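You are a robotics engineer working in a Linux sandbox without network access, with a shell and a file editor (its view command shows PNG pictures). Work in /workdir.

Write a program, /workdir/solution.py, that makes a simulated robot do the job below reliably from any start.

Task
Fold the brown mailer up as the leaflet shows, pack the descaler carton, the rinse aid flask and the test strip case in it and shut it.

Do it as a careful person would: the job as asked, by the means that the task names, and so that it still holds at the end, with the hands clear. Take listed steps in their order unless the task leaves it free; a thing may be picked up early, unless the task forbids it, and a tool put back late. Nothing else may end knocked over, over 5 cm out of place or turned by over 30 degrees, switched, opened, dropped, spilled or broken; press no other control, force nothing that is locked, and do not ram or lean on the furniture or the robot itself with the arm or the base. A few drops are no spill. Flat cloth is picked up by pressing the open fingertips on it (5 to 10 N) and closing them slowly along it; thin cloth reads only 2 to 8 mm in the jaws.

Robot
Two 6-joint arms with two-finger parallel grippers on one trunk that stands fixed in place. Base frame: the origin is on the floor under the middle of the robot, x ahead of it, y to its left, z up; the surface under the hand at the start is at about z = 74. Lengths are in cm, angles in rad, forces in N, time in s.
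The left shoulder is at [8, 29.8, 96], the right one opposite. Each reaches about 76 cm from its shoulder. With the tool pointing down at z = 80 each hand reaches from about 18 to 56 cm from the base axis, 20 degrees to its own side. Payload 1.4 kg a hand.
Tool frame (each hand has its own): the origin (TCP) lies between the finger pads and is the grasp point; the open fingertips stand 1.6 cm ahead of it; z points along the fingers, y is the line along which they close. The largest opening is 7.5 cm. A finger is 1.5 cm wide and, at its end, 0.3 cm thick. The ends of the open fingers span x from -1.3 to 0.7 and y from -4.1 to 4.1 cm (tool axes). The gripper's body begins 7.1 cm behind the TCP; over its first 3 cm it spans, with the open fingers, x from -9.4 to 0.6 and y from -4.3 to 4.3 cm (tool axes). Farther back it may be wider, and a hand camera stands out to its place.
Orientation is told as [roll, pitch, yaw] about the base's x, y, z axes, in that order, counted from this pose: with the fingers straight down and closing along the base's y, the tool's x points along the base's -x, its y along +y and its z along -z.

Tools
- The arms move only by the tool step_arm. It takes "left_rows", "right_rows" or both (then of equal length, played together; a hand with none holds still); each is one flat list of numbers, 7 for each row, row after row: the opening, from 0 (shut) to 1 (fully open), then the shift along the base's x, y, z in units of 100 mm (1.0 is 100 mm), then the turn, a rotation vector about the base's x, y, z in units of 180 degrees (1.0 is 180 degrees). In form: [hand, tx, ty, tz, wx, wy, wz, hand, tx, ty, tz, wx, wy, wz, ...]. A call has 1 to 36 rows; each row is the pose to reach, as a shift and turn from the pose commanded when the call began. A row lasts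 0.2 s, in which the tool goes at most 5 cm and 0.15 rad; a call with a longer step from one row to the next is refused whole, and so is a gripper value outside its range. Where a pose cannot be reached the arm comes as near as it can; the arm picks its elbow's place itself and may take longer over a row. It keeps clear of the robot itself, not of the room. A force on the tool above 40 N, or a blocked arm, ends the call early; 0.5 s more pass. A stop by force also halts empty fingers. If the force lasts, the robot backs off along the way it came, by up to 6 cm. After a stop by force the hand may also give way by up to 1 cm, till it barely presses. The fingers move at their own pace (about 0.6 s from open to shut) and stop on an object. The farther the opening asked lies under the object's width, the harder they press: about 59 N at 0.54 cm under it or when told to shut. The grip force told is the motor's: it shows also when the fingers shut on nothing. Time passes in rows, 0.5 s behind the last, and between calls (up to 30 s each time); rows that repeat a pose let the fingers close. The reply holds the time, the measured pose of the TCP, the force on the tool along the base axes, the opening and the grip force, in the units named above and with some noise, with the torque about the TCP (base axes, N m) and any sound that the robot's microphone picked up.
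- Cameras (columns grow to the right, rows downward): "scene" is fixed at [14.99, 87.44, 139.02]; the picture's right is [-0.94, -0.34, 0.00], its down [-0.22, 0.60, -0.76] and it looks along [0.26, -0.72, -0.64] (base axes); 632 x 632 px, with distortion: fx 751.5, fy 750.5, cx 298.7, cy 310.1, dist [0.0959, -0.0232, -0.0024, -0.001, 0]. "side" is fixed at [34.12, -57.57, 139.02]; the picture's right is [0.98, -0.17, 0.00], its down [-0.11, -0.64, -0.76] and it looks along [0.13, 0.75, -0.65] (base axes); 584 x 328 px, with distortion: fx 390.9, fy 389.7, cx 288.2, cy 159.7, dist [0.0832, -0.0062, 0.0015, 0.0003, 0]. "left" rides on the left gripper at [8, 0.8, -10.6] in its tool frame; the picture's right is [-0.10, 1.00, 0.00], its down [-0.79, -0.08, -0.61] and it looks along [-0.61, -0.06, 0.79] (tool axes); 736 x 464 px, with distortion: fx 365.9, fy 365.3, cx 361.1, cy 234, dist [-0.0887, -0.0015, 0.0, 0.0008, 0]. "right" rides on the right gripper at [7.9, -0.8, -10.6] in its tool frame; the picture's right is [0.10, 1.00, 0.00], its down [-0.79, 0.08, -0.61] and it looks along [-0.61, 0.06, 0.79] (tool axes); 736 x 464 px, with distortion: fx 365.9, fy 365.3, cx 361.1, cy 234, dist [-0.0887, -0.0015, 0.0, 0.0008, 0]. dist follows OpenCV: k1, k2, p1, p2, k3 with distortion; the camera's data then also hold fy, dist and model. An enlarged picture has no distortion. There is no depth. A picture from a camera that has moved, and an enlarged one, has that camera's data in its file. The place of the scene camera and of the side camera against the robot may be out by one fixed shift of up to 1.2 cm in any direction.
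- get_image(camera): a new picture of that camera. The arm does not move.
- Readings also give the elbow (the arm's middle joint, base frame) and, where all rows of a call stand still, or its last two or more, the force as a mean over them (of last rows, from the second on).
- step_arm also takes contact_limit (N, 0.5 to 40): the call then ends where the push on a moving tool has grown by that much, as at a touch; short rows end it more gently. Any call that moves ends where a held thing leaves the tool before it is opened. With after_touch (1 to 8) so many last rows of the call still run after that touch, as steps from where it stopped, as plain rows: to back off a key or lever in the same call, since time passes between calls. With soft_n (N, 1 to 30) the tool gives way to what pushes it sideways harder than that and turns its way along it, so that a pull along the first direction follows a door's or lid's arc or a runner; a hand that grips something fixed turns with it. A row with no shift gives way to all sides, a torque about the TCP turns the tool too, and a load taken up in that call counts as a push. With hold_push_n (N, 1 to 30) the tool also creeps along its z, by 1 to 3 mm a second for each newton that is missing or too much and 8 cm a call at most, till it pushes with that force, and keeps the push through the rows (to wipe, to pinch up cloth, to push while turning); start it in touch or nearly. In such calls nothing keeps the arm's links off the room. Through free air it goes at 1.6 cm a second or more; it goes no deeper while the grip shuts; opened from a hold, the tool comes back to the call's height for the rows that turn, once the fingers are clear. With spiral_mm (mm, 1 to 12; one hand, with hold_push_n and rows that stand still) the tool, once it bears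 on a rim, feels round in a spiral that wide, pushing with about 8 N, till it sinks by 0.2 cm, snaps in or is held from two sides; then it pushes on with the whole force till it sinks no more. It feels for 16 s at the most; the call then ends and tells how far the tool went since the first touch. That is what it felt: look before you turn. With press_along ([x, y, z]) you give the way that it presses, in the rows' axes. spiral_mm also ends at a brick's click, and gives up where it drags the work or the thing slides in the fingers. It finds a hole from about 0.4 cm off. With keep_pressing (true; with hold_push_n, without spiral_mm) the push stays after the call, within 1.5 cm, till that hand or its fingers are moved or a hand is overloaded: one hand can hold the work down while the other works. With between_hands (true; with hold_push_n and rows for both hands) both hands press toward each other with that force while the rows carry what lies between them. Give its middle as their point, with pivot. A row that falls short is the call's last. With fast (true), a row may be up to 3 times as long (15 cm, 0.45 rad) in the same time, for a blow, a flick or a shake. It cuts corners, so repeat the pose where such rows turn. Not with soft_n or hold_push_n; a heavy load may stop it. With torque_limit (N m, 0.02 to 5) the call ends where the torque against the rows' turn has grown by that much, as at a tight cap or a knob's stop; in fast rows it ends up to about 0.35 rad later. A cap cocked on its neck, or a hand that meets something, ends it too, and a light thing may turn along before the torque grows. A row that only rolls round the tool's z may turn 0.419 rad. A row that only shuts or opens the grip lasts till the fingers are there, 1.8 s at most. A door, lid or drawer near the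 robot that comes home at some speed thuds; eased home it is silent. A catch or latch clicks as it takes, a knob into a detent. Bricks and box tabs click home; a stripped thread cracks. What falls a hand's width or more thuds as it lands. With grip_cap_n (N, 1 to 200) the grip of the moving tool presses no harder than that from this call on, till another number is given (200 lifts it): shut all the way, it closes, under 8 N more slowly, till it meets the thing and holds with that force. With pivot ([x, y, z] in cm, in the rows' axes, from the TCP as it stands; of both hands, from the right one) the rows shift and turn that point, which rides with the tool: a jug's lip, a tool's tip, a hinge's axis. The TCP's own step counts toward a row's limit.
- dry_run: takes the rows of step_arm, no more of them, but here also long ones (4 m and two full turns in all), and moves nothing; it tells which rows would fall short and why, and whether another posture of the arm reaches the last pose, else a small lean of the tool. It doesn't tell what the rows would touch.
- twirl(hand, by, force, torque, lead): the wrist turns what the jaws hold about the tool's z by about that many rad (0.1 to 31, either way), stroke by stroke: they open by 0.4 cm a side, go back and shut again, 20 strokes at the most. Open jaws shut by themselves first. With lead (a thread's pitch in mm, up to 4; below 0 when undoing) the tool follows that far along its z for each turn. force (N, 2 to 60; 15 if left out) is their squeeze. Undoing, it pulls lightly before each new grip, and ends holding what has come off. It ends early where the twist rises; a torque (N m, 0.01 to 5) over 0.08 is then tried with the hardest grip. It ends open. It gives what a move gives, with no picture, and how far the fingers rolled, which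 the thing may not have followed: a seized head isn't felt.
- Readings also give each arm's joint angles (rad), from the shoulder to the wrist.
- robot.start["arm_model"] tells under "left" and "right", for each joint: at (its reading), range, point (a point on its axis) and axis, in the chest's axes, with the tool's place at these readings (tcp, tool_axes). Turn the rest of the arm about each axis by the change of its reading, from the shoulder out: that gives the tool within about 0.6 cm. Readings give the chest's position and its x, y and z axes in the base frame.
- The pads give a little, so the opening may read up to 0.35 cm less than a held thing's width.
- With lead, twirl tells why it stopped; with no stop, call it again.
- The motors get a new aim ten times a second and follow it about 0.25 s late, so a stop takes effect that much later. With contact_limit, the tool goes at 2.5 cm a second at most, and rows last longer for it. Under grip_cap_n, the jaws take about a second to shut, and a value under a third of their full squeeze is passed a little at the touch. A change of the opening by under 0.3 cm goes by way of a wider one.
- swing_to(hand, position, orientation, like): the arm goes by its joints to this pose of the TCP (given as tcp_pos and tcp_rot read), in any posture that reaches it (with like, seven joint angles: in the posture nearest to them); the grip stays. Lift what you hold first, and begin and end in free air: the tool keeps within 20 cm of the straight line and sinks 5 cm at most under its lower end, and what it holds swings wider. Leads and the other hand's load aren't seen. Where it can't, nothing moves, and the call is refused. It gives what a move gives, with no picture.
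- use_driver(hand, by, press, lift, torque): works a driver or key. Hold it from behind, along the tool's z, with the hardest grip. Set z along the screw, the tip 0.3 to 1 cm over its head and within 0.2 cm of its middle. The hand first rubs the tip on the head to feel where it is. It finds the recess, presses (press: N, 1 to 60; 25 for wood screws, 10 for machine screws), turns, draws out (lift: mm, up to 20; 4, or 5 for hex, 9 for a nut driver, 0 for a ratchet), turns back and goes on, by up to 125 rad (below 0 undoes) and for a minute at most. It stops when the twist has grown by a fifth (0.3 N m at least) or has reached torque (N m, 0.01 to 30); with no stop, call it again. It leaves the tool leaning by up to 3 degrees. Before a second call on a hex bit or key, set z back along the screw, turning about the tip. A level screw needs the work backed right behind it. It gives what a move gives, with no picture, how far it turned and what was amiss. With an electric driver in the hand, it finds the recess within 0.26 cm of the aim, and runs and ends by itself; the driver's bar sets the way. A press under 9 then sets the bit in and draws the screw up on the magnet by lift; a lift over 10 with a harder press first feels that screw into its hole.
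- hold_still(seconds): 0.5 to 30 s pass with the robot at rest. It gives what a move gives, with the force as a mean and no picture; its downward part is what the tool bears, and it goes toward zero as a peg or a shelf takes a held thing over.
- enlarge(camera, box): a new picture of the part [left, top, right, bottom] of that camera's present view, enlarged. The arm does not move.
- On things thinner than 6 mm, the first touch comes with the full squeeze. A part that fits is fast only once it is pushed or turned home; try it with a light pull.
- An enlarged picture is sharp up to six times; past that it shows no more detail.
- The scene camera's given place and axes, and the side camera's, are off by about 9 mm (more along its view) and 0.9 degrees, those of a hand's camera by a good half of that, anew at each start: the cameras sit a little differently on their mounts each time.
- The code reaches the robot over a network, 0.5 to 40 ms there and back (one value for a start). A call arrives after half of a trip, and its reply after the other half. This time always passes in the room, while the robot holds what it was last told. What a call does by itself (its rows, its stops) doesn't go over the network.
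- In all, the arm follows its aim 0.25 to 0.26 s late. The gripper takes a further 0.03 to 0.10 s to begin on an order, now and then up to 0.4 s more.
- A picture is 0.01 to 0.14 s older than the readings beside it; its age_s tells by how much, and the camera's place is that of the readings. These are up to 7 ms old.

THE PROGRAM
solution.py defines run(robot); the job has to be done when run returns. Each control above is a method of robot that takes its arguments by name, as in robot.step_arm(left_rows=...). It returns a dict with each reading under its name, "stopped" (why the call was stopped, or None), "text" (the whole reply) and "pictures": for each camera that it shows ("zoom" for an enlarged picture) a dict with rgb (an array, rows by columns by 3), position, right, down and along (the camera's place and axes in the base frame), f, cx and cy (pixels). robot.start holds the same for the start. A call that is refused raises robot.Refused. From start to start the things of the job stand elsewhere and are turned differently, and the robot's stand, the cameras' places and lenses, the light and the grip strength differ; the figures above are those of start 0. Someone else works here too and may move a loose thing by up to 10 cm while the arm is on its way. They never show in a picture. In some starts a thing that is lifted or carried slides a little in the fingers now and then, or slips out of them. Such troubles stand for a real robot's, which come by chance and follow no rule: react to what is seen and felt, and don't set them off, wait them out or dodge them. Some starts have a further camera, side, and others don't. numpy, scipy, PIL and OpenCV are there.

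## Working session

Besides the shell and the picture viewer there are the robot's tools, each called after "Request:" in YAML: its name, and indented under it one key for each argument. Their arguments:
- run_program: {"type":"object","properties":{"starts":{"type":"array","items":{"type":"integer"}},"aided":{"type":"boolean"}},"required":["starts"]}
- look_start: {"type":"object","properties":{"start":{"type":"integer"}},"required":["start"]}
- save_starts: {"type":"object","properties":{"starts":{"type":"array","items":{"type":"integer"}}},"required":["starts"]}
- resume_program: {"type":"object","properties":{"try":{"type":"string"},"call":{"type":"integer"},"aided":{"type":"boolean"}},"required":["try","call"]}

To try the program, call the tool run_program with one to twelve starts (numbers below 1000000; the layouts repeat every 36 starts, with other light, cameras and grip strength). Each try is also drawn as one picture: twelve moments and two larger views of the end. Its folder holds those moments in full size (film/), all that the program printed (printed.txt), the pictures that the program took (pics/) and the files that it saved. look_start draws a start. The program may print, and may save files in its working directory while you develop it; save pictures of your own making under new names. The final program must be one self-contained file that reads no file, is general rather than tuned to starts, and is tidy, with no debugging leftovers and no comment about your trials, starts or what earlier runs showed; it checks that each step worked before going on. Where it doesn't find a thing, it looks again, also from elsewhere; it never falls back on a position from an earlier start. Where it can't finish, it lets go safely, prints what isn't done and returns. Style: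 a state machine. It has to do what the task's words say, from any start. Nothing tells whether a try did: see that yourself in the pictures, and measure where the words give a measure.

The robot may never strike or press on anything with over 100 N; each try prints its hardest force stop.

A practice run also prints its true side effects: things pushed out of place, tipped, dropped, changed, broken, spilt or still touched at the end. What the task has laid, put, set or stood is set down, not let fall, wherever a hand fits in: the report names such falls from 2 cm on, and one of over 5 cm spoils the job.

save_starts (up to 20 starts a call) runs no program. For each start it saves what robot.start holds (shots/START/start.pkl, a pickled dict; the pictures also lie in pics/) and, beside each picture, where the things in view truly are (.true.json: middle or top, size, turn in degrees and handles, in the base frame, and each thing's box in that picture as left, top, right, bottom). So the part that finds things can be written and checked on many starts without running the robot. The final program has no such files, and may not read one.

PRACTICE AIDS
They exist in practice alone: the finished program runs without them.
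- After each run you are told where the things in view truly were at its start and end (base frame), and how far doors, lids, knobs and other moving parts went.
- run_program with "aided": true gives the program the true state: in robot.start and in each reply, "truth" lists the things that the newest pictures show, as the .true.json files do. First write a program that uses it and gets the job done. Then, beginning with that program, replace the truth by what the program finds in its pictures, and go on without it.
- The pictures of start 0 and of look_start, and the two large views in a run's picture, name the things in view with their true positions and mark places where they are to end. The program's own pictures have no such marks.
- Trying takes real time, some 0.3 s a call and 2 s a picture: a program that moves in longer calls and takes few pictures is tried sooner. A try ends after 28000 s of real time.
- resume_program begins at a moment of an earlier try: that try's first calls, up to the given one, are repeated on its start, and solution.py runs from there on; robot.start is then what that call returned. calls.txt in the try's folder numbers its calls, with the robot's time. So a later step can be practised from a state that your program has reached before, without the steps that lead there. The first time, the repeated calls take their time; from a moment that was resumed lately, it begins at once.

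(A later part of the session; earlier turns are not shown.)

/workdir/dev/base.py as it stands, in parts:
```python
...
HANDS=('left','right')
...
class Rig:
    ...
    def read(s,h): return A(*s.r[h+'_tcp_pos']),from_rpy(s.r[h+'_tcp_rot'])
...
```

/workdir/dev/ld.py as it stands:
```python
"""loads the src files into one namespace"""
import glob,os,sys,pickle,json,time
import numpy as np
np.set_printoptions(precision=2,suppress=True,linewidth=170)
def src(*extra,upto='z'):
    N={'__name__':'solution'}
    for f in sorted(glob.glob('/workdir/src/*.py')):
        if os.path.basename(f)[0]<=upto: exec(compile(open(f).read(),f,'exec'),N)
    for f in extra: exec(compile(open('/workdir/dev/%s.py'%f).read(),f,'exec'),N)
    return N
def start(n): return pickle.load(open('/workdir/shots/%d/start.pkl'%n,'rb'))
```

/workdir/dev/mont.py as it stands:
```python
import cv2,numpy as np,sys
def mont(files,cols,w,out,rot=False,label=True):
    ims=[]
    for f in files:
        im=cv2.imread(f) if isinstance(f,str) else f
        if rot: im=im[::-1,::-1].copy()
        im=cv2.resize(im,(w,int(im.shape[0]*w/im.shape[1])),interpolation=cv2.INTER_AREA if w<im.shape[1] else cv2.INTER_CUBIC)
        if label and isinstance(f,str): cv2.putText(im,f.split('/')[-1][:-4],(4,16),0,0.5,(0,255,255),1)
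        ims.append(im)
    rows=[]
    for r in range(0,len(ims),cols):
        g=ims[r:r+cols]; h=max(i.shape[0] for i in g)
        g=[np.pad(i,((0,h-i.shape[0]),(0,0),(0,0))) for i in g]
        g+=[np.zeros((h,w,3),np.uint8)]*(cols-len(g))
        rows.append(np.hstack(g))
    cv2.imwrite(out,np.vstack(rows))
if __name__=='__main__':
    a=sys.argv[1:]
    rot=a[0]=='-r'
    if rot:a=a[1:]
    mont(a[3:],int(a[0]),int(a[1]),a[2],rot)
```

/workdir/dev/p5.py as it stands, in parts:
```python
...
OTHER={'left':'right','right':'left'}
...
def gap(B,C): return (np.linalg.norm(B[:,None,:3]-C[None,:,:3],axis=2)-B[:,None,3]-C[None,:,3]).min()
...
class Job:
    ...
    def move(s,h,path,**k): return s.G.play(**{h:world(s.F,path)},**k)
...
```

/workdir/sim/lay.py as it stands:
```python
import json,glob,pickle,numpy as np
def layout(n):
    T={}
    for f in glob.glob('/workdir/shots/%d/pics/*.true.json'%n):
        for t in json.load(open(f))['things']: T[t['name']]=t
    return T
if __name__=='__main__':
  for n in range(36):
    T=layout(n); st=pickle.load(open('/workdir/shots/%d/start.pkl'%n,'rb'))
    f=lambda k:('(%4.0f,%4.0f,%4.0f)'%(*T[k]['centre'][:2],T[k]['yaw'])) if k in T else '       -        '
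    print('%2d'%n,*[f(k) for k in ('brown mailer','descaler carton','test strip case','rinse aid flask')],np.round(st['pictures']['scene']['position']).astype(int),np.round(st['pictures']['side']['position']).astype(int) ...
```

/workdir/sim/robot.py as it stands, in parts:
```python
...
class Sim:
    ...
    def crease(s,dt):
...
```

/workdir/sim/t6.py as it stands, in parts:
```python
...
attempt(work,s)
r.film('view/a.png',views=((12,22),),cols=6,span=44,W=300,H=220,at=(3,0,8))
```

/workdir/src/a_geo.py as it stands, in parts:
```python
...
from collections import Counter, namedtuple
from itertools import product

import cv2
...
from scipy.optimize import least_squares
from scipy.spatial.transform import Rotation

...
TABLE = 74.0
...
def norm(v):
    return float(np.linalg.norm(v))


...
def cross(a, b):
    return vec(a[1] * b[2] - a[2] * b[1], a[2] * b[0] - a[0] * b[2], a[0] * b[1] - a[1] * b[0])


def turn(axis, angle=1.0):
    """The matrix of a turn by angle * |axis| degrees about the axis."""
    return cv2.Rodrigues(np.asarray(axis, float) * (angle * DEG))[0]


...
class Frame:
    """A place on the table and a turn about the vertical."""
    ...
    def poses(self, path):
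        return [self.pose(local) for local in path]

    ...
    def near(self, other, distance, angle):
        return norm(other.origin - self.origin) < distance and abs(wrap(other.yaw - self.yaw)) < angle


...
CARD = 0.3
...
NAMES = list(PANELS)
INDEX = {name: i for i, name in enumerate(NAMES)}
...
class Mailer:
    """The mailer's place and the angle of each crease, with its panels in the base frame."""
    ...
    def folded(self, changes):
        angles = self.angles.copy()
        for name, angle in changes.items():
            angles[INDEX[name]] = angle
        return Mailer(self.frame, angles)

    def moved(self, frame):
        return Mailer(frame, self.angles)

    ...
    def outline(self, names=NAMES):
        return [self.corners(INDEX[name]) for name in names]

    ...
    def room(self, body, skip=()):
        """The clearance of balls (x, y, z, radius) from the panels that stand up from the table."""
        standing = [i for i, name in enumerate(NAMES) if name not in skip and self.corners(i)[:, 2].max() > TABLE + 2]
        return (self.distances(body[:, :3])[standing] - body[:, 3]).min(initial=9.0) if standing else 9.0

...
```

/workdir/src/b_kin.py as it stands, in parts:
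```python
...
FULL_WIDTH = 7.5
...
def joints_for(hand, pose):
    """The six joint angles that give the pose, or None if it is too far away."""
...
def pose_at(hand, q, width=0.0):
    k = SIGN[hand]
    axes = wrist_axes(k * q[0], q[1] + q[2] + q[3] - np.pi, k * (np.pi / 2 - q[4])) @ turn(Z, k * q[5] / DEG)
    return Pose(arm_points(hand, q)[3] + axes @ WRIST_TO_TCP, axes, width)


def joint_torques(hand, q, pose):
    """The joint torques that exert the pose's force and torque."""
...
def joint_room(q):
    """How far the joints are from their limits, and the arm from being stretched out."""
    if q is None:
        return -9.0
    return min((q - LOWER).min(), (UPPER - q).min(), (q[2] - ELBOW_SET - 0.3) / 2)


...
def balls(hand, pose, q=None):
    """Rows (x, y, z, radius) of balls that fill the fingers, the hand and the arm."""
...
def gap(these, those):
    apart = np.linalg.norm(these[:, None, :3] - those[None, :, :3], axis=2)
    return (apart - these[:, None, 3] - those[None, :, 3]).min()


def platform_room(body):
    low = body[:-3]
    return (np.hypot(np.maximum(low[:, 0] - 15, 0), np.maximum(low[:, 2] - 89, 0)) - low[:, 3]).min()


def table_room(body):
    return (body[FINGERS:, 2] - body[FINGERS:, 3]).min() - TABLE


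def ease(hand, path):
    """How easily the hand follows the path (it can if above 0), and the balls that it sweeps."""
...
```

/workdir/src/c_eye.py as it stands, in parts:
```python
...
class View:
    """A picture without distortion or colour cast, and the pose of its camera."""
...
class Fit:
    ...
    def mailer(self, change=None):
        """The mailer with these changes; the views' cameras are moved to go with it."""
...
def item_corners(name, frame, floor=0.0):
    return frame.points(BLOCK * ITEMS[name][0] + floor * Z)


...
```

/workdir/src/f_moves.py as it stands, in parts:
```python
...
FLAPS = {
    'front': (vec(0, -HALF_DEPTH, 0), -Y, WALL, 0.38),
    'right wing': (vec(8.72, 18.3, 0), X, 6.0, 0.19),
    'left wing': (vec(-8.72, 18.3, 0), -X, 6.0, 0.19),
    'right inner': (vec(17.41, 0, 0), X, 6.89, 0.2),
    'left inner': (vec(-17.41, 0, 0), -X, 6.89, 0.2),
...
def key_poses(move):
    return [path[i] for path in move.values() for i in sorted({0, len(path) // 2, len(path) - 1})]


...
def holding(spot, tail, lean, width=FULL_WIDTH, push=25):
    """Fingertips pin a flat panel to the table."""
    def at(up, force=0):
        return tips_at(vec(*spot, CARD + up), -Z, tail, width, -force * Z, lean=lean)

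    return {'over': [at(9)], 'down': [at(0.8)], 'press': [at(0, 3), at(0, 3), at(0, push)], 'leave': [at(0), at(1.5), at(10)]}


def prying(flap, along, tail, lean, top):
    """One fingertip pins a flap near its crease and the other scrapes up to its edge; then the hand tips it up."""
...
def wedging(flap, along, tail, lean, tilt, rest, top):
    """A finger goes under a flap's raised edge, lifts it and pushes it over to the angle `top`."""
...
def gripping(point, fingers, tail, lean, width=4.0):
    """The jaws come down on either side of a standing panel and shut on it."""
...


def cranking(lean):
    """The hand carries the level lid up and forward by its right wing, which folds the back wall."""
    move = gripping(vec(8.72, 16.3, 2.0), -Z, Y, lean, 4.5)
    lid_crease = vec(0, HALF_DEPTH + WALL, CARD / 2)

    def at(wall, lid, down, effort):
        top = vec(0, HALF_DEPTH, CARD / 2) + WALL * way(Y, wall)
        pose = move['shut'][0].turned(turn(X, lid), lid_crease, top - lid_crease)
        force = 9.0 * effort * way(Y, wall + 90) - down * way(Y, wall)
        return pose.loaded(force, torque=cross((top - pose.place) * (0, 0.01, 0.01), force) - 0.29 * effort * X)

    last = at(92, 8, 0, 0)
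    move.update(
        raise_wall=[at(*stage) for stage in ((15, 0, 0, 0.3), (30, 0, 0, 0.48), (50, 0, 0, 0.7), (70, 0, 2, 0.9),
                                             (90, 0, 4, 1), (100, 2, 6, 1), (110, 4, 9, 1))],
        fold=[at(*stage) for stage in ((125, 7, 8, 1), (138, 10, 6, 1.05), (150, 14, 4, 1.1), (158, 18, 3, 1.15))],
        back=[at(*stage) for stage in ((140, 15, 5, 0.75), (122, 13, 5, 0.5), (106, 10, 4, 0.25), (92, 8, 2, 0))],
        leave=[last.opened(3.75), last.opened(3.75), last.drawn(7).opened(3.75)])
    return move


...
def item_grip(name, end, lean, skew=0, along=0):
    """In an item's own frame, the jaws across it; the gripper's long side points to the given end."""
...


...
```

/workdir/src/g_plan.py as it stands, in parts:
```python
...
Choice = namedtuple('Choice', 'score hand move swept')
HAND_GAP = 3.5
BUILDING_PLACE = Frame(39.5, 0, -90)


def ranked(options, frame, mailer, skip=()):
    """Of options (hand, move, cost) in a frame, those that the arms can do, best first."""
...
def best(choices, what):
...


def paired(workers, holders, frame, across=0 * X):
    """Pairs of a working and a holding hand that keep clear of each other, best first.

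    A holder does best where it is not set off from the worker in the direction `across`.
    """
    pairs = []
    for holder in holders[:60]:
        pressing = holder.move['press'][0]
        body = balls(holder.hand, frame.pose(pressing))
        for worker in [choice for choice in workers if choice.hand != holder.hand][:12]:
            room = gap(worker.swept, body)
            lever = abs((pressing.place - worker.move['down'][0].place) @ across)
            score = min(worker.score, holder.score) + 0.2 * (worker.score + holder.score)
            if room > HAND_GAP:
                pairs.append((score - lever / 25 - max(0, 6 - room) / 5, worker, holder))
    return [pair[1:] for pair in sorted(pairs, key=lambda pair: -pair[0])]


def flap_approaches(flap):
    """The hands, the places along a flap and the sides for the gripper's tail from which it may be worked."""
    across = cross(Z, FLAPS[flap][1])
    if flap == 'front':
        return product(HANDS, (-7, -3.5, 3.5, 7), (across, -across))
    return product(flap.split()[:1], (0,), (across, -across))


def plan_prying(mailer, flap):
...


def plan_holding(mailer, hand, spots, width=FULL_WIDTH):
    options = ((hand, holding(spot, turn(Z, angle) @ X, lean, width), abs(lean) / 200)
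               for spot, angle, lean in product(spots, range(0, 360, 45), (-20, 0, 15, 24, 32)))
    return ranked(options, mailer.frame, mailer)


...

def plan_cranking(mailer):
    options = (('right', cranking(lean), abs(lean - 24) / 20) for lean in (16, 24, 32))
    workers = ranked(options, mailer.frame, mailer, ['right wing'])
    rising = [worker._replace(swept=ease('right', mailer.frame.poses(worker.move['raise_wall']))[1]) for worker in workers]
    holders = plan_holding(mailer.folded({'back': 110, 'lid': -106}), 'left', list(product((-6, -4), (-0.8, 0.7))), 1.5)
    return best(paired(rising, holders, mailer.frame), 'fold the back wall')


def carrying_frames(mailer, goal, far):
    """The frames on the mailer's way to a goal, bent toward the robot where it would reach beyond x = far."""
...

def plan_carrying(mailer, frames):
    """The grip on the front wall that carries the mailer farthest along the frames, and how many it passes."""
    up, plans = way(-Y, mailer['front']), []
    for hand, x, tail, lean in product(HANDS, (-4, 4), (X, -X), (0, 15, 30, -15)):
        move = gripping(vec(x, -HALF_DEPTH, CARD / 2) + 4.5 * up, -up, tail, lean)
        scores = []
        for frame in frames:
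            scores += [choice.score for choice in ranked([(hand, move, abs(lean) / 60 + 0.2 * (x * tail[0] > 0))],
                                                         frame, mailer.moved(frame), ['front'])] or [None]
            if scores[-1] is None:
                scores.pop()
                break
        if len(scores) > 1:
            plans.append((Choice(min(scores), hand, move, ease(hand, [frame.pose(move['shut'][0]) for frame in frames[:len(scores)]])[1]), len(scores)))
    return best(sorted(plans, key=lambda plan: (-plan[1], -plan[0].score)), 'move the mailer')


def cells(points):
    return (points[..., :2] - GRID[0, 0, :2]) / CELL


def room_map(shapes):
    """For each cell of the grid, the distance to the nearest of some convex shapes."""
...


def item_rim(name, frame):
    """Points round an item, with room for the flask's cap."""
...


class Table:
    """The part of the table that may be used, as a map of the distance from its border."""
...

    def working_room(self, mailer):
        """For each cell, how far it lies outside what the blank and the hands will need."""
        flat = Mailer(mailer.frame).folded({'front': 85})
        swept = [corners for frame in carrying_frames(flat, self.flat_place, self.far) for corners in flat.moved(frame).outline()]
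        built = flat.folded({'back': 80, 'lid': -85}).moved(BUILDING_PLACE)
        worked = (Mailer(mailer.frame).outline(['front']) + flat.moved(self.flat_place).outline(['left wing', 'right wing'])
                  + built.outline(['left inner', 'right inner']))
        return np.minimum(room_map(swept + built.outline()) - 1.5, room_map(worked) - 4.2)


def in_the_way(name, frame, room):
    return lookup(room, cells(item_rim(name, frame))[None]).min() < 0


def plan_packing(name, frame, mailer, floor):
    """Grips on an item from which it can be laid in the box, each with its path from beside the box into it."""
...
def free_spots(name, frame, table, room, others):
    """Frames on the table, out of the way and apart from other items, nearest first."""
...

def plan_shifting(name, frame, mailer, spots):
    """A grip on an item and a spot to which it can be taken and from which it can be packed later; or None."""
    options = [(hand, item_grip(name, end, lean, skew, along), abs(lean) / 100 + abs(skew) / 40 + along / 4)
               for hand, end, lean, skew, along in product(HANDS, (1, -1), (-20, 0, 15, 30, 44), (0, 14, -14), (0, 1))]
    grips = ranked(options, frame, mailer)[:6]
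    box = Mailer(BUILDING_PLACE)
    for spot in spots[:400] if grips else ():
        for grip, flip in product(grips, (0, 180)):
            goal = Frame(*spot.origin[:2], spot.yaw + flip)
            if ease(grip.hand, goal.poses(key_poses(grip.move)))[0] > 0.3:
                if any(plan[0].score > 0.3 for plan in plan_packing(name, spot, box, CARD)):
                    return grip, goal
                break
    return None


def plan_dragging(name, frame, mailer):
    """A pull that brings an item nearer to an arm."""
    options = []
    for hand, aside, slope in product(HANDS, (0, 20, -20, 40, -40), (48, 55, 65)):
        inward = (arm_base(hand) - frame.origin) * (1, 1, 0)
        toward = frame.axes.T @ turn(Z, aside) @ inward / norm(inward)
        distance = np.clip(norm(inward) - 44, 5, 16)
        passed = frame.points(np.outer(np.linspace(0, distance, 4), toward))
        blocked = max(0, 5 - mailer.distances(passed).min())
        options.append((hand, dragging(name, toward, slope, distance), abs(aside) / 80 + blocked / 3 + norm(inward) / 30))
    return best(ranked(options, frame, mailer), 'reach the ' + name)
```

```bash
cd /workdir; cat > /tmp/t2.py <<'E'
from ld import *
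from lay import layout
N=src(upto='g'); globals().update(N)
def why(hand,path):
    w=[9,9,9,9]; jj=None
    for i,pose in enumerate(path):
        q=joints_for(hand,pose); r=joint_room(q)
        if r<w[0]: w[0]=r; jj=(i,None if q is None else int(np.minimum(q-LOWER,UPPER-q).argmin()))
        if q is None: continue
        b=balls(hand,pose,q); w[1]=min(w[1],platform_room(b)); w[2]=min(w[2],table_room(b))
        if norm(pose.force)>5:
            o=np.clip(q+joint_torques(hand,q,pose)/STIFFNESS,LOWER,UPPER); w[3]=min(w[3],platform_room(balls(hand,pose_at(hand,o,pose.width),o)))
    return np.array(w),jj
for n in (1,10,30,32,35,22):
    T=layout(n); F=Frame(*T['brown mailer']['centre'][:2],T['brown mailer']['yaw']); R=[]
    for hand,along,tail in flap_approaches('front'):
        for lean,top in product((-14,0,12,22,30),(26,)):
            w,jj=why(hand,F.poses(key_poses(prying('front',along,tail,lean,top)))); R.append((min((w[0]-.03)/.25,(w[1]-.8)/3,(w[2]-.8)/3,(w[3]-.5)/2),hand,along,tail[0],lean,w,jj))
    R.sort(key=lambda r:-r[0]); print(n,F.origin,F.yaw)
    for r in R[:3]: print('   %.2f'%r[0],*r[1:])
for n in (12,14,28,29):
    T=layout(n); F=Frame(*T['brown mailer']['centre'][:2],T['brown mailer']['yaw']); M=Mailer(F).folded({'front':10})
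    W=ranked(((hand,wedging('front',along,tail,lean,tilt,10,150),0) for hand,along,tail in flap_approaches('front') for lean,tilt in product((-15,0,15,28),(0,10,20,25,32))),F,M,NAMES)
    H={h:plan_holding(M,h,list(product((-7,-3.5,0,3.5,7),(-1,1)))) for h in HANDS}
    G=[(max(gap(w.swept,balls(h.hand,F.pose(h.move['press'][0]))) for h in H[OTHER[w.hand]]) if H[OTHER[w.hand]] else -9,w.score) for w in W]
    print(n,len(W),[len(v) for v in H.values()],np.array(sorted(G)[-4:]).ravel())
E
sim/run /tmp/t2.py
```

```text
1 [30.  -0.6 74. ] -74.0
   -0.22 left 3.5 1.0 -14 [0.03 0.81 5.37 0.06] (7, 3)
   -0.35 left 7 1.0 0 [ 0.19  1.52  7.19 -0.2 ] (7, 3)
   -0.81 left 3.5 1.0 0 [ 0.35  0.56  7.19 -1.11] (7, 3)
10 [29.   6.7 74. ] -83.0
   -1.30 left 7 1.0 -14 [ 0.22 -1.09  5.37 -2.1 ] (7, 3)
   -1.35 left -7 1.0 -14 [ 0.54 -2.2   5.37 -2.2 ] (10, 3)
   -1.35 left -7 1.0 0 [ 0.62 -2.2   7.19 -2.2 ] (3, 2)
30 [27.8  8.9 74. ] -96.0
   -1.35 left -7 1.0 -14 [ 0.59 -2.2   5.37 -2.2 ] (10, 3)
   -1.35 left -7 1.0 0 [ 0.44 -2.2   7.19 -2.2 ] (3, 2)
   -1.35 left -7 1.0 12 [ 0.31 -2.2   7.3  -2.2 ] (3, 2)
32 [33.1 16.3 74. ] -95.0
   -0.19 left -7 1.0 -14 [0.5  2.24 5.37 0.12] (3, 2)
   -0.22 left -3.5 1.0 -14 [0.56 1.93 5.37 0.07] (7, 3)
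   -0.41 left 3.5 1.0 -14 [ 0.46  1.32  5.37 -0.31] (7, 3)
35 [27.6  7.9 74. ] -88.0
   -1.35 left -7 1.0 -14 [ 0.57 -2.2   5.37 -2.2 ] (10, 3)
   -1.35 left -7 1.0 0 [ 0.51 -2.2   7.19 -2.2 ] (3, 2)
   -1.35 left -3.5 1.0 -14 [ 0.53 -2.2   5.37 -2.2 ] (10, 3)
22 [31.5 -2.4 74. ] -101.0
   0.03 right -3.5 -1.0 -14 [0.12 1.53 5.37 0.56] (7, 3)
   -0.21 right -7 -1.0 0 [0.28 2.02 7.19 0.09] (7, 3)
   -0.52 right -3.5 -1.0 0 [ 0.4   1.35  7.19 -0.54] (7, 3)
12 135 [140, 170] [6.36 1.   6.36 1.   6.55 0.72 6.55 0.41]
14 2 [0, 96] [-9.    0.36 -9.    0.88]
28 86 [243, 124] [5.61 1.   5.74 1.   5.85 0.81 6.2  0.51]
29 50 [224, 3] [0.34 1.   0.35 0.09 0.97 0.9  1.5  0.21]
```

```bash
cd /workdir; cat > /tmp/t3.py <<'E'
from ld import *
from lay import layout
from mont import mont
N=src(upto='g'); globals().update(N)
ims=[]
for n in map(int,sys.argv[1:]):
    T=layout(n); F=Frame(*T['brown mailer']['centre'][:2],T['brown mailer']['yaw']); M=Mailer(F)
    st=start(n); views=[View(p) for p in st['pictures'].values()]
    items={k:Frame(*T[k]['centre'][:2],T[k]['yaw']) for k in ITEMS}
    tb=Table(views,M.outline()+[item_corners(k,f) for k,f in items.items()]); room=tb.working_room(M)
    im=np.zeros(room.shape+(3,),np.uint8); im[tb.room>0]=(140,140,140); im[room<0,2]=255; im[room_map(M.outline())==0,1]=200
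    im[room_map([item_corners(k,f) for k,f in items.items()])==0]=(255,0,0)
    im=im[20:180,15:110].transpose(1,0,2)[::-1,::-1]; im=cv2.resize(im,None,fx=3,fy=3,interpolation=0); cv2.putText(im,str(n),(5,20),0,0.7,(0,255,255),2); ims.append(im)
mont(ims,3,480,'view/a.png')
E
sim/run /tmp/t3.py 0 6 27 29 30 32 35 10 28
```

```text
(no output)
```

View /workdir/view/a.png

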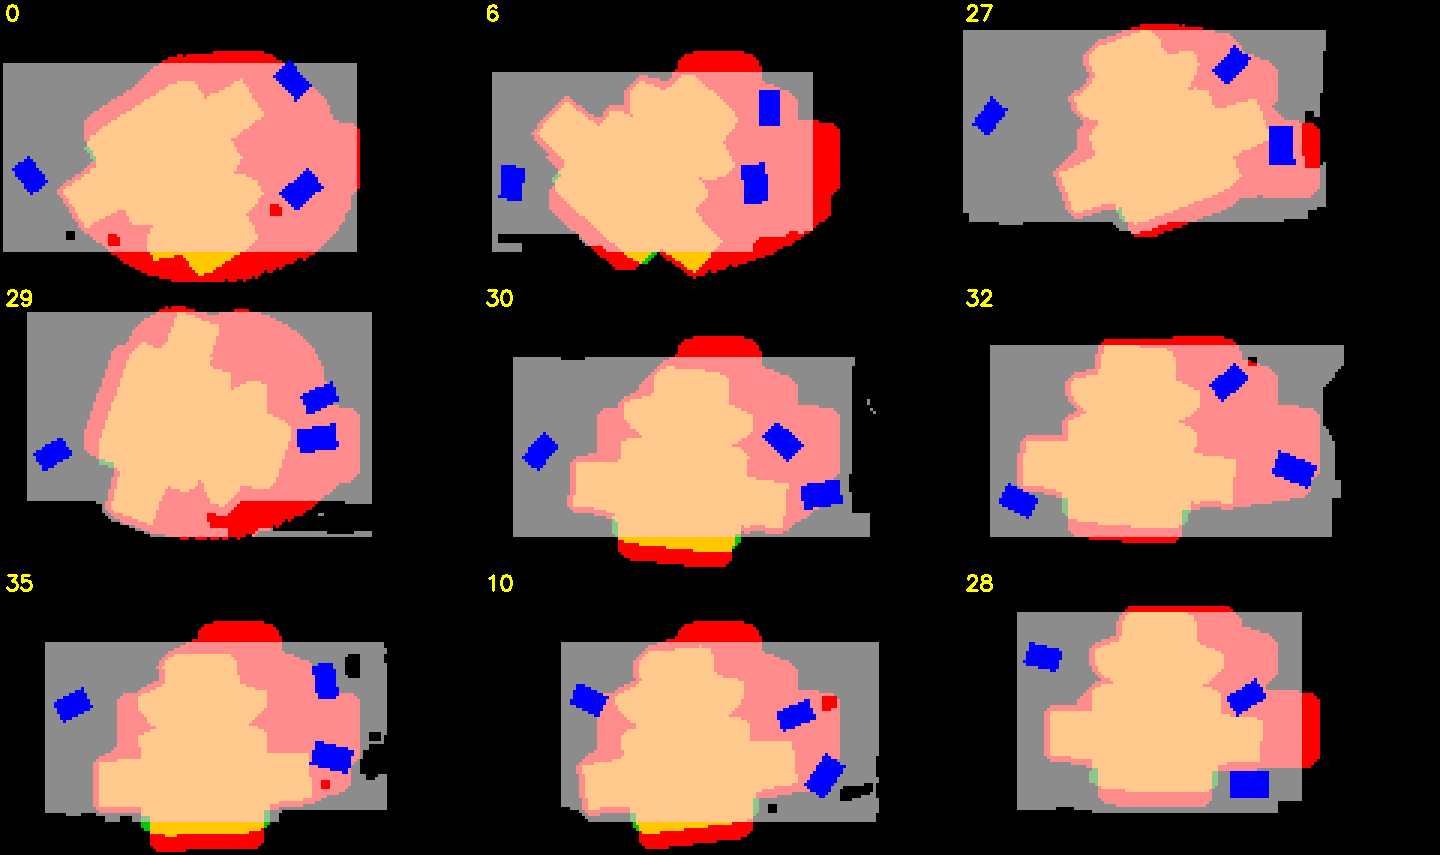

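```bash
cd /workdir; python3 - <<'E'
p='/workdir/src/g_plan.py'; s=open(p).read()
a=s.index('def paired('); b=s.index('def flap_approaches')
s=s[:a]+'''def paired(workers, holders, frame, across=0 * X):
    """The best pair of a working and a holding hand that keep clear of each other, in a list.

    A holder does best where it is not set off from the worker in the direction `across`.
    """
    def promise(worker, holder):
        lever = abs((holder.move['press'][0].place - worker.move['down'][0].place) @ across)
        return min(worker.score, holder.score) + 0.2 * (worker.score + holder.score) - lever / 25

    pairs = [(promise(worker, holder), worker, holder) for worker in workers for holder in holders if worker.hand != holder.hand]
    top, found = -np.inf, []
    for score, worker, holder in sorted(pairs, key=lambda pair: -pair[0])[:6000]:
        if score <= top:
            break
        room = gap(worker.swept, balls(holder.hand, frame.pose(holder.move['press'][0])))
        score -= max(0, 6 - room) / 5
        if room > HAND_GAP and score > top:
            top, found = score, [(worker, holder)]
    return found


'''+s[b:]
a=s.index('def plan_holding('); b=s.index('def plan_cranking')
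s=s[:a]+'''def plan_holding(mailer, hands, spots, width=FULL_WIDTH):
    options = ((hand, holding(spot, turn(Z, angle) @ X, lean, width), abs(lean) / 200)
               for hand, spot, angle, lean in product(hands, spots, range(0, 360, 45), (-20, 0, 15, 24, 32)))
    return ranked(options, mailer.frame, mailer)


def plan_wedging(mailer, flap):
    """A hand that folds the front wall or a wing, and one that holds the panel next to it."""
    outward = FLAPS[flap][1]
    if flap == 'front':
        top, spots = 150, product((-7, -3.5, 0, 3.5, 7), (-1, 1))
    else:
        top, spots = 168, product((-3 * outward[0], -6 * outward[0]), (15, 17.5))
    options = ((hand, wedging(flap, along, tail, lean, tilt, mailer[flap], top),
                abs(lean) / 100 + max(0, 20 - tilt + 12 * (tilt > 22)) / 50)
               for hand, along, tail in flap_approaches(flap) for lean, tilt in product((-15, 0, 15, 28), (0, 10, 20, 25, 32)))
    workers = ranked(options, mailer.frame, mailer, [name for name in NAMES if flap in name])
    holders = plan_holding(mailer, sorted({OTHER[worker.hand] for worker in workers}), spots)
    return best(paired(workers, holders, mailer.frame, cross(Z, outward)), 'fold the ' + flap)


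def first_flap(mailer):
    """The flap that is best folded where the blank lies, to serve as its handle."""
    def merit(flap):
        try:
            choices = plan_prying(mailer, flap), *plan_wedging(mailer.folded({flap: 10}), flap)
        except Setback:
            return -9
        return min(choice.score for choice in choices) + 0.4 * (flap == 'front')

    return 'front' if merit('front') > 0.8 else max(HANDLES, key=merit)


'''+s[b:]
s=s.replace("'left', list(product((-6, -4), (-0.8, 0.7))), 1.5)","['left'], product((-6, -4), (-0.8, 0.7)), 1.5)")
s=s.replace("HAND_GAP = 3.5\n","HAND_GAP = 3.5\nHANDLES = ('front', 'right wing', 'left wing')\n")
s=s.replace("""    if flap == 'front':
        return product(HANDS, (-7, -3.5, 3.5, 7), (across, -across))
    return product(flap.split()[:1], (0,), (across, -across))
""","""    return product(HANDS, (-7, -3.5, 3.5, 7) if flap == 'front' else (0,), (across, -across))
""")
a=s.index('def plan_carrying('); b=s.index('def cells(')
s=s[:a]+'''def plan_carrying(mailer, frames):
    """The grip on a standing flap that carries the mailer farthest along the frames, and those that it passes."""
    plans = []
    for flap in [flap for flap in HANDLES if mailer[flap] > 65]:
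        for hand, along, end, lean in product(HANDS, (-4, 4) if flap == 'front' else (0,), (1, -1), (0, 15, 30, -15)):
            move = flap_gripping(mailer, flap, along, end, lean)
            option = (hand, move, abs(lean) / 60 + 0.3 * (flap != 'front'))
            passed = list(takewhile(bool, (ranked([option], frame, mailer.moved(frame), [flap]) for frame in frames)))
            if len(passed) > 1:
                swept = np.vstack([choices[0].swept for choices in passed[::3] + passed[-1:]])
                plans.append((Choice(min(choices[0].score for choices in passed), hand, move, swept), frames[:len(passed)]))
    return best(sorted(plans, key=lambda plan: -len(plan[1]) - 3 * plan[0].score), 'move the mailer')


'''+s[b:]
a=s.index('    def working_room'); b=s.index('def in_the_way')
s=s[:a]+'''    def working_room(self, blank, flap):
        """For each cell, how far it lies outside what the blank and the hands will need if this flap is folded first."""
        carried = blank.folded({flap: 90})
        swept = [corners for frame in carrying_frames(carried, self.flat_place, self.far) for corners in carried.moved(frame).outline()]
        worked = (blank.outline([flap]) + Mailer(self.flat_place).outline(['left wing', 'right wing'])
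                  + Mailer(BUILDING_PLACE).outline(['left inner', 'right inner'] + ['front'] * (flap != 'front')))
        return np.minimum(room_map(swept + carried.moved(BUILDING_PLACE).outline()) - 1.5, room_map(worked) - 4.2)


'''+s[b:]
a=s.index('def plan_shifting'); b=s.index('def plan_dragging')
s=s[:a]+'''def relay_spots(name, frame, others):
    """Frames between the arms, where one hand can leave an item for the other."""
    spots = [Frame(x, 0, yaw) for x, yaw in product((36, 42, 30), (0, 30, 150, 90))]
    return [spot for spot in spots if abs(frame.origin[1]) > 5 and not in_the_way(name, spot, room_map(others) - 4)]


def plan_picking(name, frame, mailer):
    options = [(hand, item_grip(name, end, lean, skew, along), abs(lean) / 100 + abs(skew) / 40 + along / 4)
               for hand, end, lean, skew, along in product(HANDS, (1, -1), (-20, 0, 15, 30, 44), (0, 14, -14), (0, 1))]
    return ranked(options, frame, mailer)


def plan_shifting(name, grips, spots):
    """Of these grips and spots, a pair with which an item can be set down and be packed later; or None."""
    grips = [grip for hand in HANDS for grip in [grip for grip in grips if grip.hand == hand][:4]]
    for spot, grip, flip in product(spots[:500], sorted(grips, key=lambda grip: -grip.score), (0, 180)):
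        goal = Frame(*spot.origin[:2], spot.yaw + flip)
        if ease(grip.hand, goal.poses(key_poses(grip.move)))[0] > 0.3:
            if any(plan[0].score > 0.3 for plan in plan_packing(name, spot, Mailer(BUILDING_PLACE), CARD)):
                return grip, goal
    return None


'''+s[b:]
open(p,'w').write(s)

p='/workdir/src/a_geo.py'; s=open(p).read()
s=s.replace("from itertools import product\n","from itertools import product, takewhile\n").replace("from scipy.spatial.transform","from scipy.spatial.distance import cdist\nfrom scipy.spatial.transform")
open(p,'w').write(s)
p='/workdir/src/b_kin.py'; s=open(p).read()
s=s.replace("""    apart = np.linalg.norm(these[:, None, :3] - those[None, :, :3], axis=2)
    return (apart - these[:, None, 3] - those[None, :, 3]).min()""","""    return (cdist(these[:, :3], those[:, :3]) - these[:, None, 3] - those[None, :, 3]).min()""")
open(p,'w').write(s)
p='/workdir/src/f_moves.py'; s=open(p).read()
s=s.replace('''def cranking(lean):''','''def flap_gripping(mailer, flap, along, end, lean):
    """The jaws on a standing flap, 2.4 cm from its edge; the gripper's tail points to one end of the crease."""
    hinge, outward, length, _ = FLAPS[flap]
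    local, across = mailer.moved(Frame(0, 0, 0)), cross(Z, outward)
    origin, axes = local.origins[INDEX[flap]] - TABLE * Z, local.axes[INDEX[flap]]
    return gripping(origin + axes @ (hinge + along * across + (length - 2.4) * outward), -axes @ outward, axes @ across * end, lean)


def cranking(lean):''')
open(p,'w').write(s)
E
cat > /tmp/t1.py <<'E'
from ld import *
from lay import layout
N=src(upto='g'); globals().update(N)
def one(n):
    T=layout(n); F=Frame(*T['brown mailer']['centre'][:2],T['brown mailer']['yaw']); M=Mailer(F); t0=time.time(); out=['%2d'%n]
    st=start(n); views=[View(p) for p in st['pictures'].values()]
    items={k:Frame(*T[k]['centre'][:2],T[k]['yaw']) for k in ITEMS}
    tb=Table(views,M.outline()+[item_corners(k,f) for k,f in items.items()]); out.append('xf%.0f'%tb.flat_place.origin[0])
    ff=first_flap(M); room=tb.working_room(M,ff)
    def shift(k,M,room):
        for i in range(3):
            oth=[item_rim(o,f) for o,f in items.items() if o!=k]; g=plan_picking(k,items[k],M)
            p=plan_shifting(k,g,free_spots(k,items[k],tb,room,oth))
            if p: out.append('%s>%s'%(k[0],p[0].hand[0])); items[k]=p[1]; return
            p=plan_shifting(k,g,relay_spots(k,items[k],oth)) if M['back']<20 else None
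            if p: out.append('relay'); items[k]=p[1]; continue
            try: c=plan_dragging(k,items[k],M)
            except Setback: out.append('NODRAG '+k[:4]); return
            d=items[k].axes@(c.move['pull'][-1].place-c.move['down'][-1].place)*0.85; items[k]=Frame(*(items[k].origin+d)[:2],items[k].yaw); out.append('drag %s'%(k[:4]))
            if not in_the_way(k,items[k],room) and plan_packing(k,items[k],Mailer(BUILDING_PLACE),CARD): return
        out.append('STUCK')
    for k in ITEMS:
        if in_the_way(k,items[k],room): shift(k,M,room)
    def fold(M,flap):
        c=plan_prying(M,flap); M=M.folded({flap:10}); w,h=plan_wedging(M,flap); out.append('%s:%s%.1f,%s%.1f/%.1f'%(flap[0].upper(),c.hand[0],c.score,w.hand[0],w.score,h.score)); return M.folded({flap:84 if flap=='front' else 102})
    def carry(M,goal):
        for i in range(4):
            if M.frame.near(goal,1.5,4): break
            fr=carrying_frames(M,goal,tb.far); c,ps=plan_carrying(M,fr); out.append('c%s%.1f'%(c.hand[0],c.score)); M=M.moved(ps[-1])
        else: out.append('CARRYFAIL')
        return M
    try:
        M=carry(fold(M,ff),tb.flat_place)
        for f in HANDLES[1:]:
            if M[f]<20: M=fold(M,f)
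        w,h=plan_cranking(M); out.append('B:%.1f/%.1f'%(w.score,h.score)); M=carry(M.folded({'back':77,'lid':-86}),BUILDING_PLACE)
        if M['front']<20: M=fold(M,'front')
    except Setback as e: out.append('FAIL %s'%e)
    B=Mailer(BUILDING_PLACE).folded({'front':86,'back':90,'lid':-86,'left wing':100,'right wing':100,**{s+' '+p:90 for s in HANDS for p in('front ear','back ear','outer','top','inner')}})
    room=room_map(B.outline())-4; out.append('|')
    for k in ITEMS:
        p=plan_packing(k,items[k],B,CARD)
        if not p: shift(k,B,room); p=plan_packing(k,items[k],B,CARD)
        out.append('%s%.1f'%(p[0][0].hand[0],p[0][0].score) if p else 'NOPACK'); items[k]=Frame(0,0,0)
    print(*out,'%.0fs'%(time.time()-t0),flush=True)
for n in map(int,sys.argv[1:]): one(n)
E
(sim/run /tmp/t1.py $(seq 0 17) > /tmp/o1 2>&1 &); sim/run /tmp/t1.py $(seq 18 35) > /tmp/o2 2>&1; sleep 25; cat /tmp/o1 /tmp/o2
```

```text
 0 xf33 t>r d>l F:l1.0,l0.7/0.8 cl0.3 cl1.0 R:r0.5,r0.8/0.8 L:l0.5,l0.8/0.6 B:0.1/0.5 cl1.0 | r0.9 l0.8 l1.0 3s
 1 xf32 d>r L:l0.6,l1.0/0.9 cl0.2 R:r0.5,r0.8/0.7 FAIL no hand can fold the back wall | r1.0 r1.0 l1.0 2s
 2 xf37 t>l d>r r>l F:l1.0,r0.7/0.9 cl1.0 R:r0.1,r0.8/0.8 L:l0.1,l0.8/0.7 B:1.0/0.8 cl1.0 | l0.8 r1.0 l1.0 5s
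 3 xf32 t>r d>r r>r F:l1.0,r1.0/1.0 cl1.0 R:r0.5,r0.8/0.8 L:l0.5,l0.8/0.6 FAIL no hand can fold the back wall | r0.9 r1.0 r1.0 7s
 4 xf38 r>l FAIL no hand can fold the front | r0.9 d>r r0.5 l1.0 8s
 5 xf38 F:r1.0,l0.7/1.0 cr1.0 R:r-0.2,r0.7/0.8 L:l-0.2,l0.7/0.7 B:1.0/0.8 | drag test r1.0 r1.0 r>l l0.7 5s
 6 xf32 t>l d>l F:l1.0,l0.8/0.8 cl0.2 R:r0.5,r0.9/0.8 L:l0.5,l0.8/0.7 FAIL no hand can fold the back wall | l0.7 l0.9 l1.0 3s
 7 xf37 t>r d>r L:l0.6,l0.8/0.8 cl0.2 R:r0.1,r0.8/0.7 B:1.0/0.8 cr-0.7 FAIL no hand can fold the front | r0.9 r1.0 l1.0 9s
 8 xf32 t>r r>l F:r1.0,r0.8/1.0 cr1.0 R:r0.5,r0.8/0.8 L:l0.5,l0.8/0.6 FAIL no hand can fold the back wall | r1.0 d>r r0.7 l1.0 6s
 9 xf38 t>r d>r r>l F:r0.6,l0.8/0.8 cl1.0 R:r-0.2,r0.7/0.8 L:l-0.2,l0.7/0.7 B:1.0/0.8 | r0.8 r1.0 l1.0 6s
10 xf32 t>r d>r r>l L:l0.8,l1.0/0.8 cl0.2 R:r0.5,r0.8/0.7 FAIL no hand can fold the back wall | r1.0 r1.0 l1.0 2s
11 xf38 t>r d>r r>l F:l0.7,l0.3/0.8 cl-0.1 cl1.0 R:r-0.0,r0.8/0.8 L:l-0.0,l0.8/0.7 B:1.0/0.8 cl1.0 | r0.8 r1.0 l1.0 5s
12 xf38 d>r r>l FAIL no hand can fold the front | r1.0 r1.0 l1.0 8s
13 xf32 t>r d>r r>l R:r0.6,r1.0/0.8 cr0.2 L:l0.5,l0.8/0.6 B:-0.2/0.5 cr-0.7 FAIL no hand can fold the front | r0.9 r1.0 l0.9 8s
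14 xf38 r>l R:l0.8,l0.8/0.8 cl-0.1 cl-0.5 FAIL no hand can move the mailer | t>r r0.3 r1.0 l0.9 3s
15 xf38 t>r d>r F:l1.0,r1.0/1.0 cl1.0 R:r-0.2,r0.7/0.8 L:l-0.2,l0.7/0.7 B:1.0/0.8 | r1.0 r1.0 l1.0 6s
16 xf34 t>r d>r F:l0.8,r0.3/1.0 cl1.0 R:r0.5,r0.8/0.8 L:l0.5,l0.8/0.4 B:0.6/0.8 cl1.0 | r0.8 r0.9 l1.0 9s
17 xf38 t>r d>r r>l R:l1.0,l0.8/0.8 cl-0.4 cl-0.7 cr-0.5 L:l-0.2,l0.7/0.7 B:1.0/0.8 FAIL no hand can fold the front | r0.9 r1.0 l1.0 6s
18 xf38 r>l R:r-0.1,r0.7/-0.1 cr-0.1 L:l-0.2,l0.7/0.7 B:1.0/0.8 FAIL no hand can fold the front | t>r r0.5 d>r r0.5 l1.0 10s
19 xf38 t>r F:l0.6,r0.9/0.9 cr1.0 R:r-0.2,r0.7/0.8 L:l-0.2,l0.7/0.7 B:1.0/0.8 | r1.0 r1.0 l0.2 6s
20 xf38 FAIL no hand can fold the front | drag test r1.0 r1.0 l0.1 8s
21 xf38 t>r L:l0.4,l0.8/0.8 cl0.1 R:r-0.0,r0.8/0.7 B:1.0/0.8 cr-0.7 FAIL no hand can fold the front | r1.0 r0.5 l0.9 10s
22 xf32 t>r r>l R:r0.6,r1.0/0.8 cr0.2 L:l0.5,l0.8/0.6 B:-0.4/0.5 cr-0.7 FAIL no hand can fold the front | r1.0 r1.0 l0.9 8s
23 xf38 t>r d>r r>l FAIL no hand can fold the front | r1.0 r1.0 l1.0 9s
24 xf33 r>l F:r1.0,r1.0/1.0 cr0.4 cl1.0 R:r0.5,r0.8/0.8 L:l0.5,l0.8/0.6 B:0.2/0.7 cl1.0 | r1.0 d>r r1.0 l1.0 5s
25 xf33 t>r d>r L:l0.5,l0.8/0.8 cl0.2 R:r0.5,r0.8/0.6 B:0.2/0.7 cr-0.7 FAIL no hand can fold the front | r0.9 r1.0 l1.0 9s
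26 xf35 d>r F:l0.6,r0.3/1.0 cl1.0 R:r0.5,r0.8/0.8 L:l0.5,l0.8/0.7 B:0.6/0.8 cl1.0 | r0.8 r1.0 l1.0 9s
27 xf38 t>r d>l FAIL no hand can fold the front | r0.8 l1.0 l1.0 9s
28 xf38 t>r d>l L:l0.5,l0.6/0.7 cl0.0 R:r-0.1,r0.8/0.7 B:1.0/0.8 cr-0.7 FAIL no hand can fold the front | r0.9 l1.0 l0.6 9s
29 xf38 t>r d>l FAIL no hand can fold the front | r0.9 l0.6 l1.0 4s
30 xf32 t>r d>l L:l0.8,l1.0/0.8 cl0.2 R:r0.5,r0.8/0.7 FAIL no hand can fold the back wall | r1.0 l1.0 l1.0 2s
31 xf34 d>r r>l F:r1.0,l1.0/1.0 cl0.9 R:r0.5,r0.8/0.8 L:l0.5,l0.8/0.5 B:0.4/0.8 cl1.0 | r1.0 r1.0 l0.7 7s
32 xf34 t>r d>l L:l0.8,l0.8/0.8 cl0.2 R:r0.5,r0.8/0.6 B:0.3/0.7 cr-0.7 FAIL no hand can fold the front | r0.9 l1.0 l1.0 5s
33 xf32 d>r r>l F:r0.8,l1.0/1.0 cl0.9 R:r0.5,r0.9/0.8 L:l0.5,l0.8/0.7 FAIL no hand can fold the back wall | r1.0 r0.9 l0.9 6s
34 xf38 t>r d>r F:r0.6,l0.8/0.8 cl1.0 R:r-0.2,r0.7/0.8 L:l-0.2,l0.7/0.7 B:1.0/0.8 | r0.9 r1.0 l1.0 6s
35 xf32 t>r d>l L:l0.8,l1.0/0.8 cl0.2 R:r0.5,r0.8/0.7 FAIL no hand can fold the back wall | r0.9 l0.9 l1.0 2s
```

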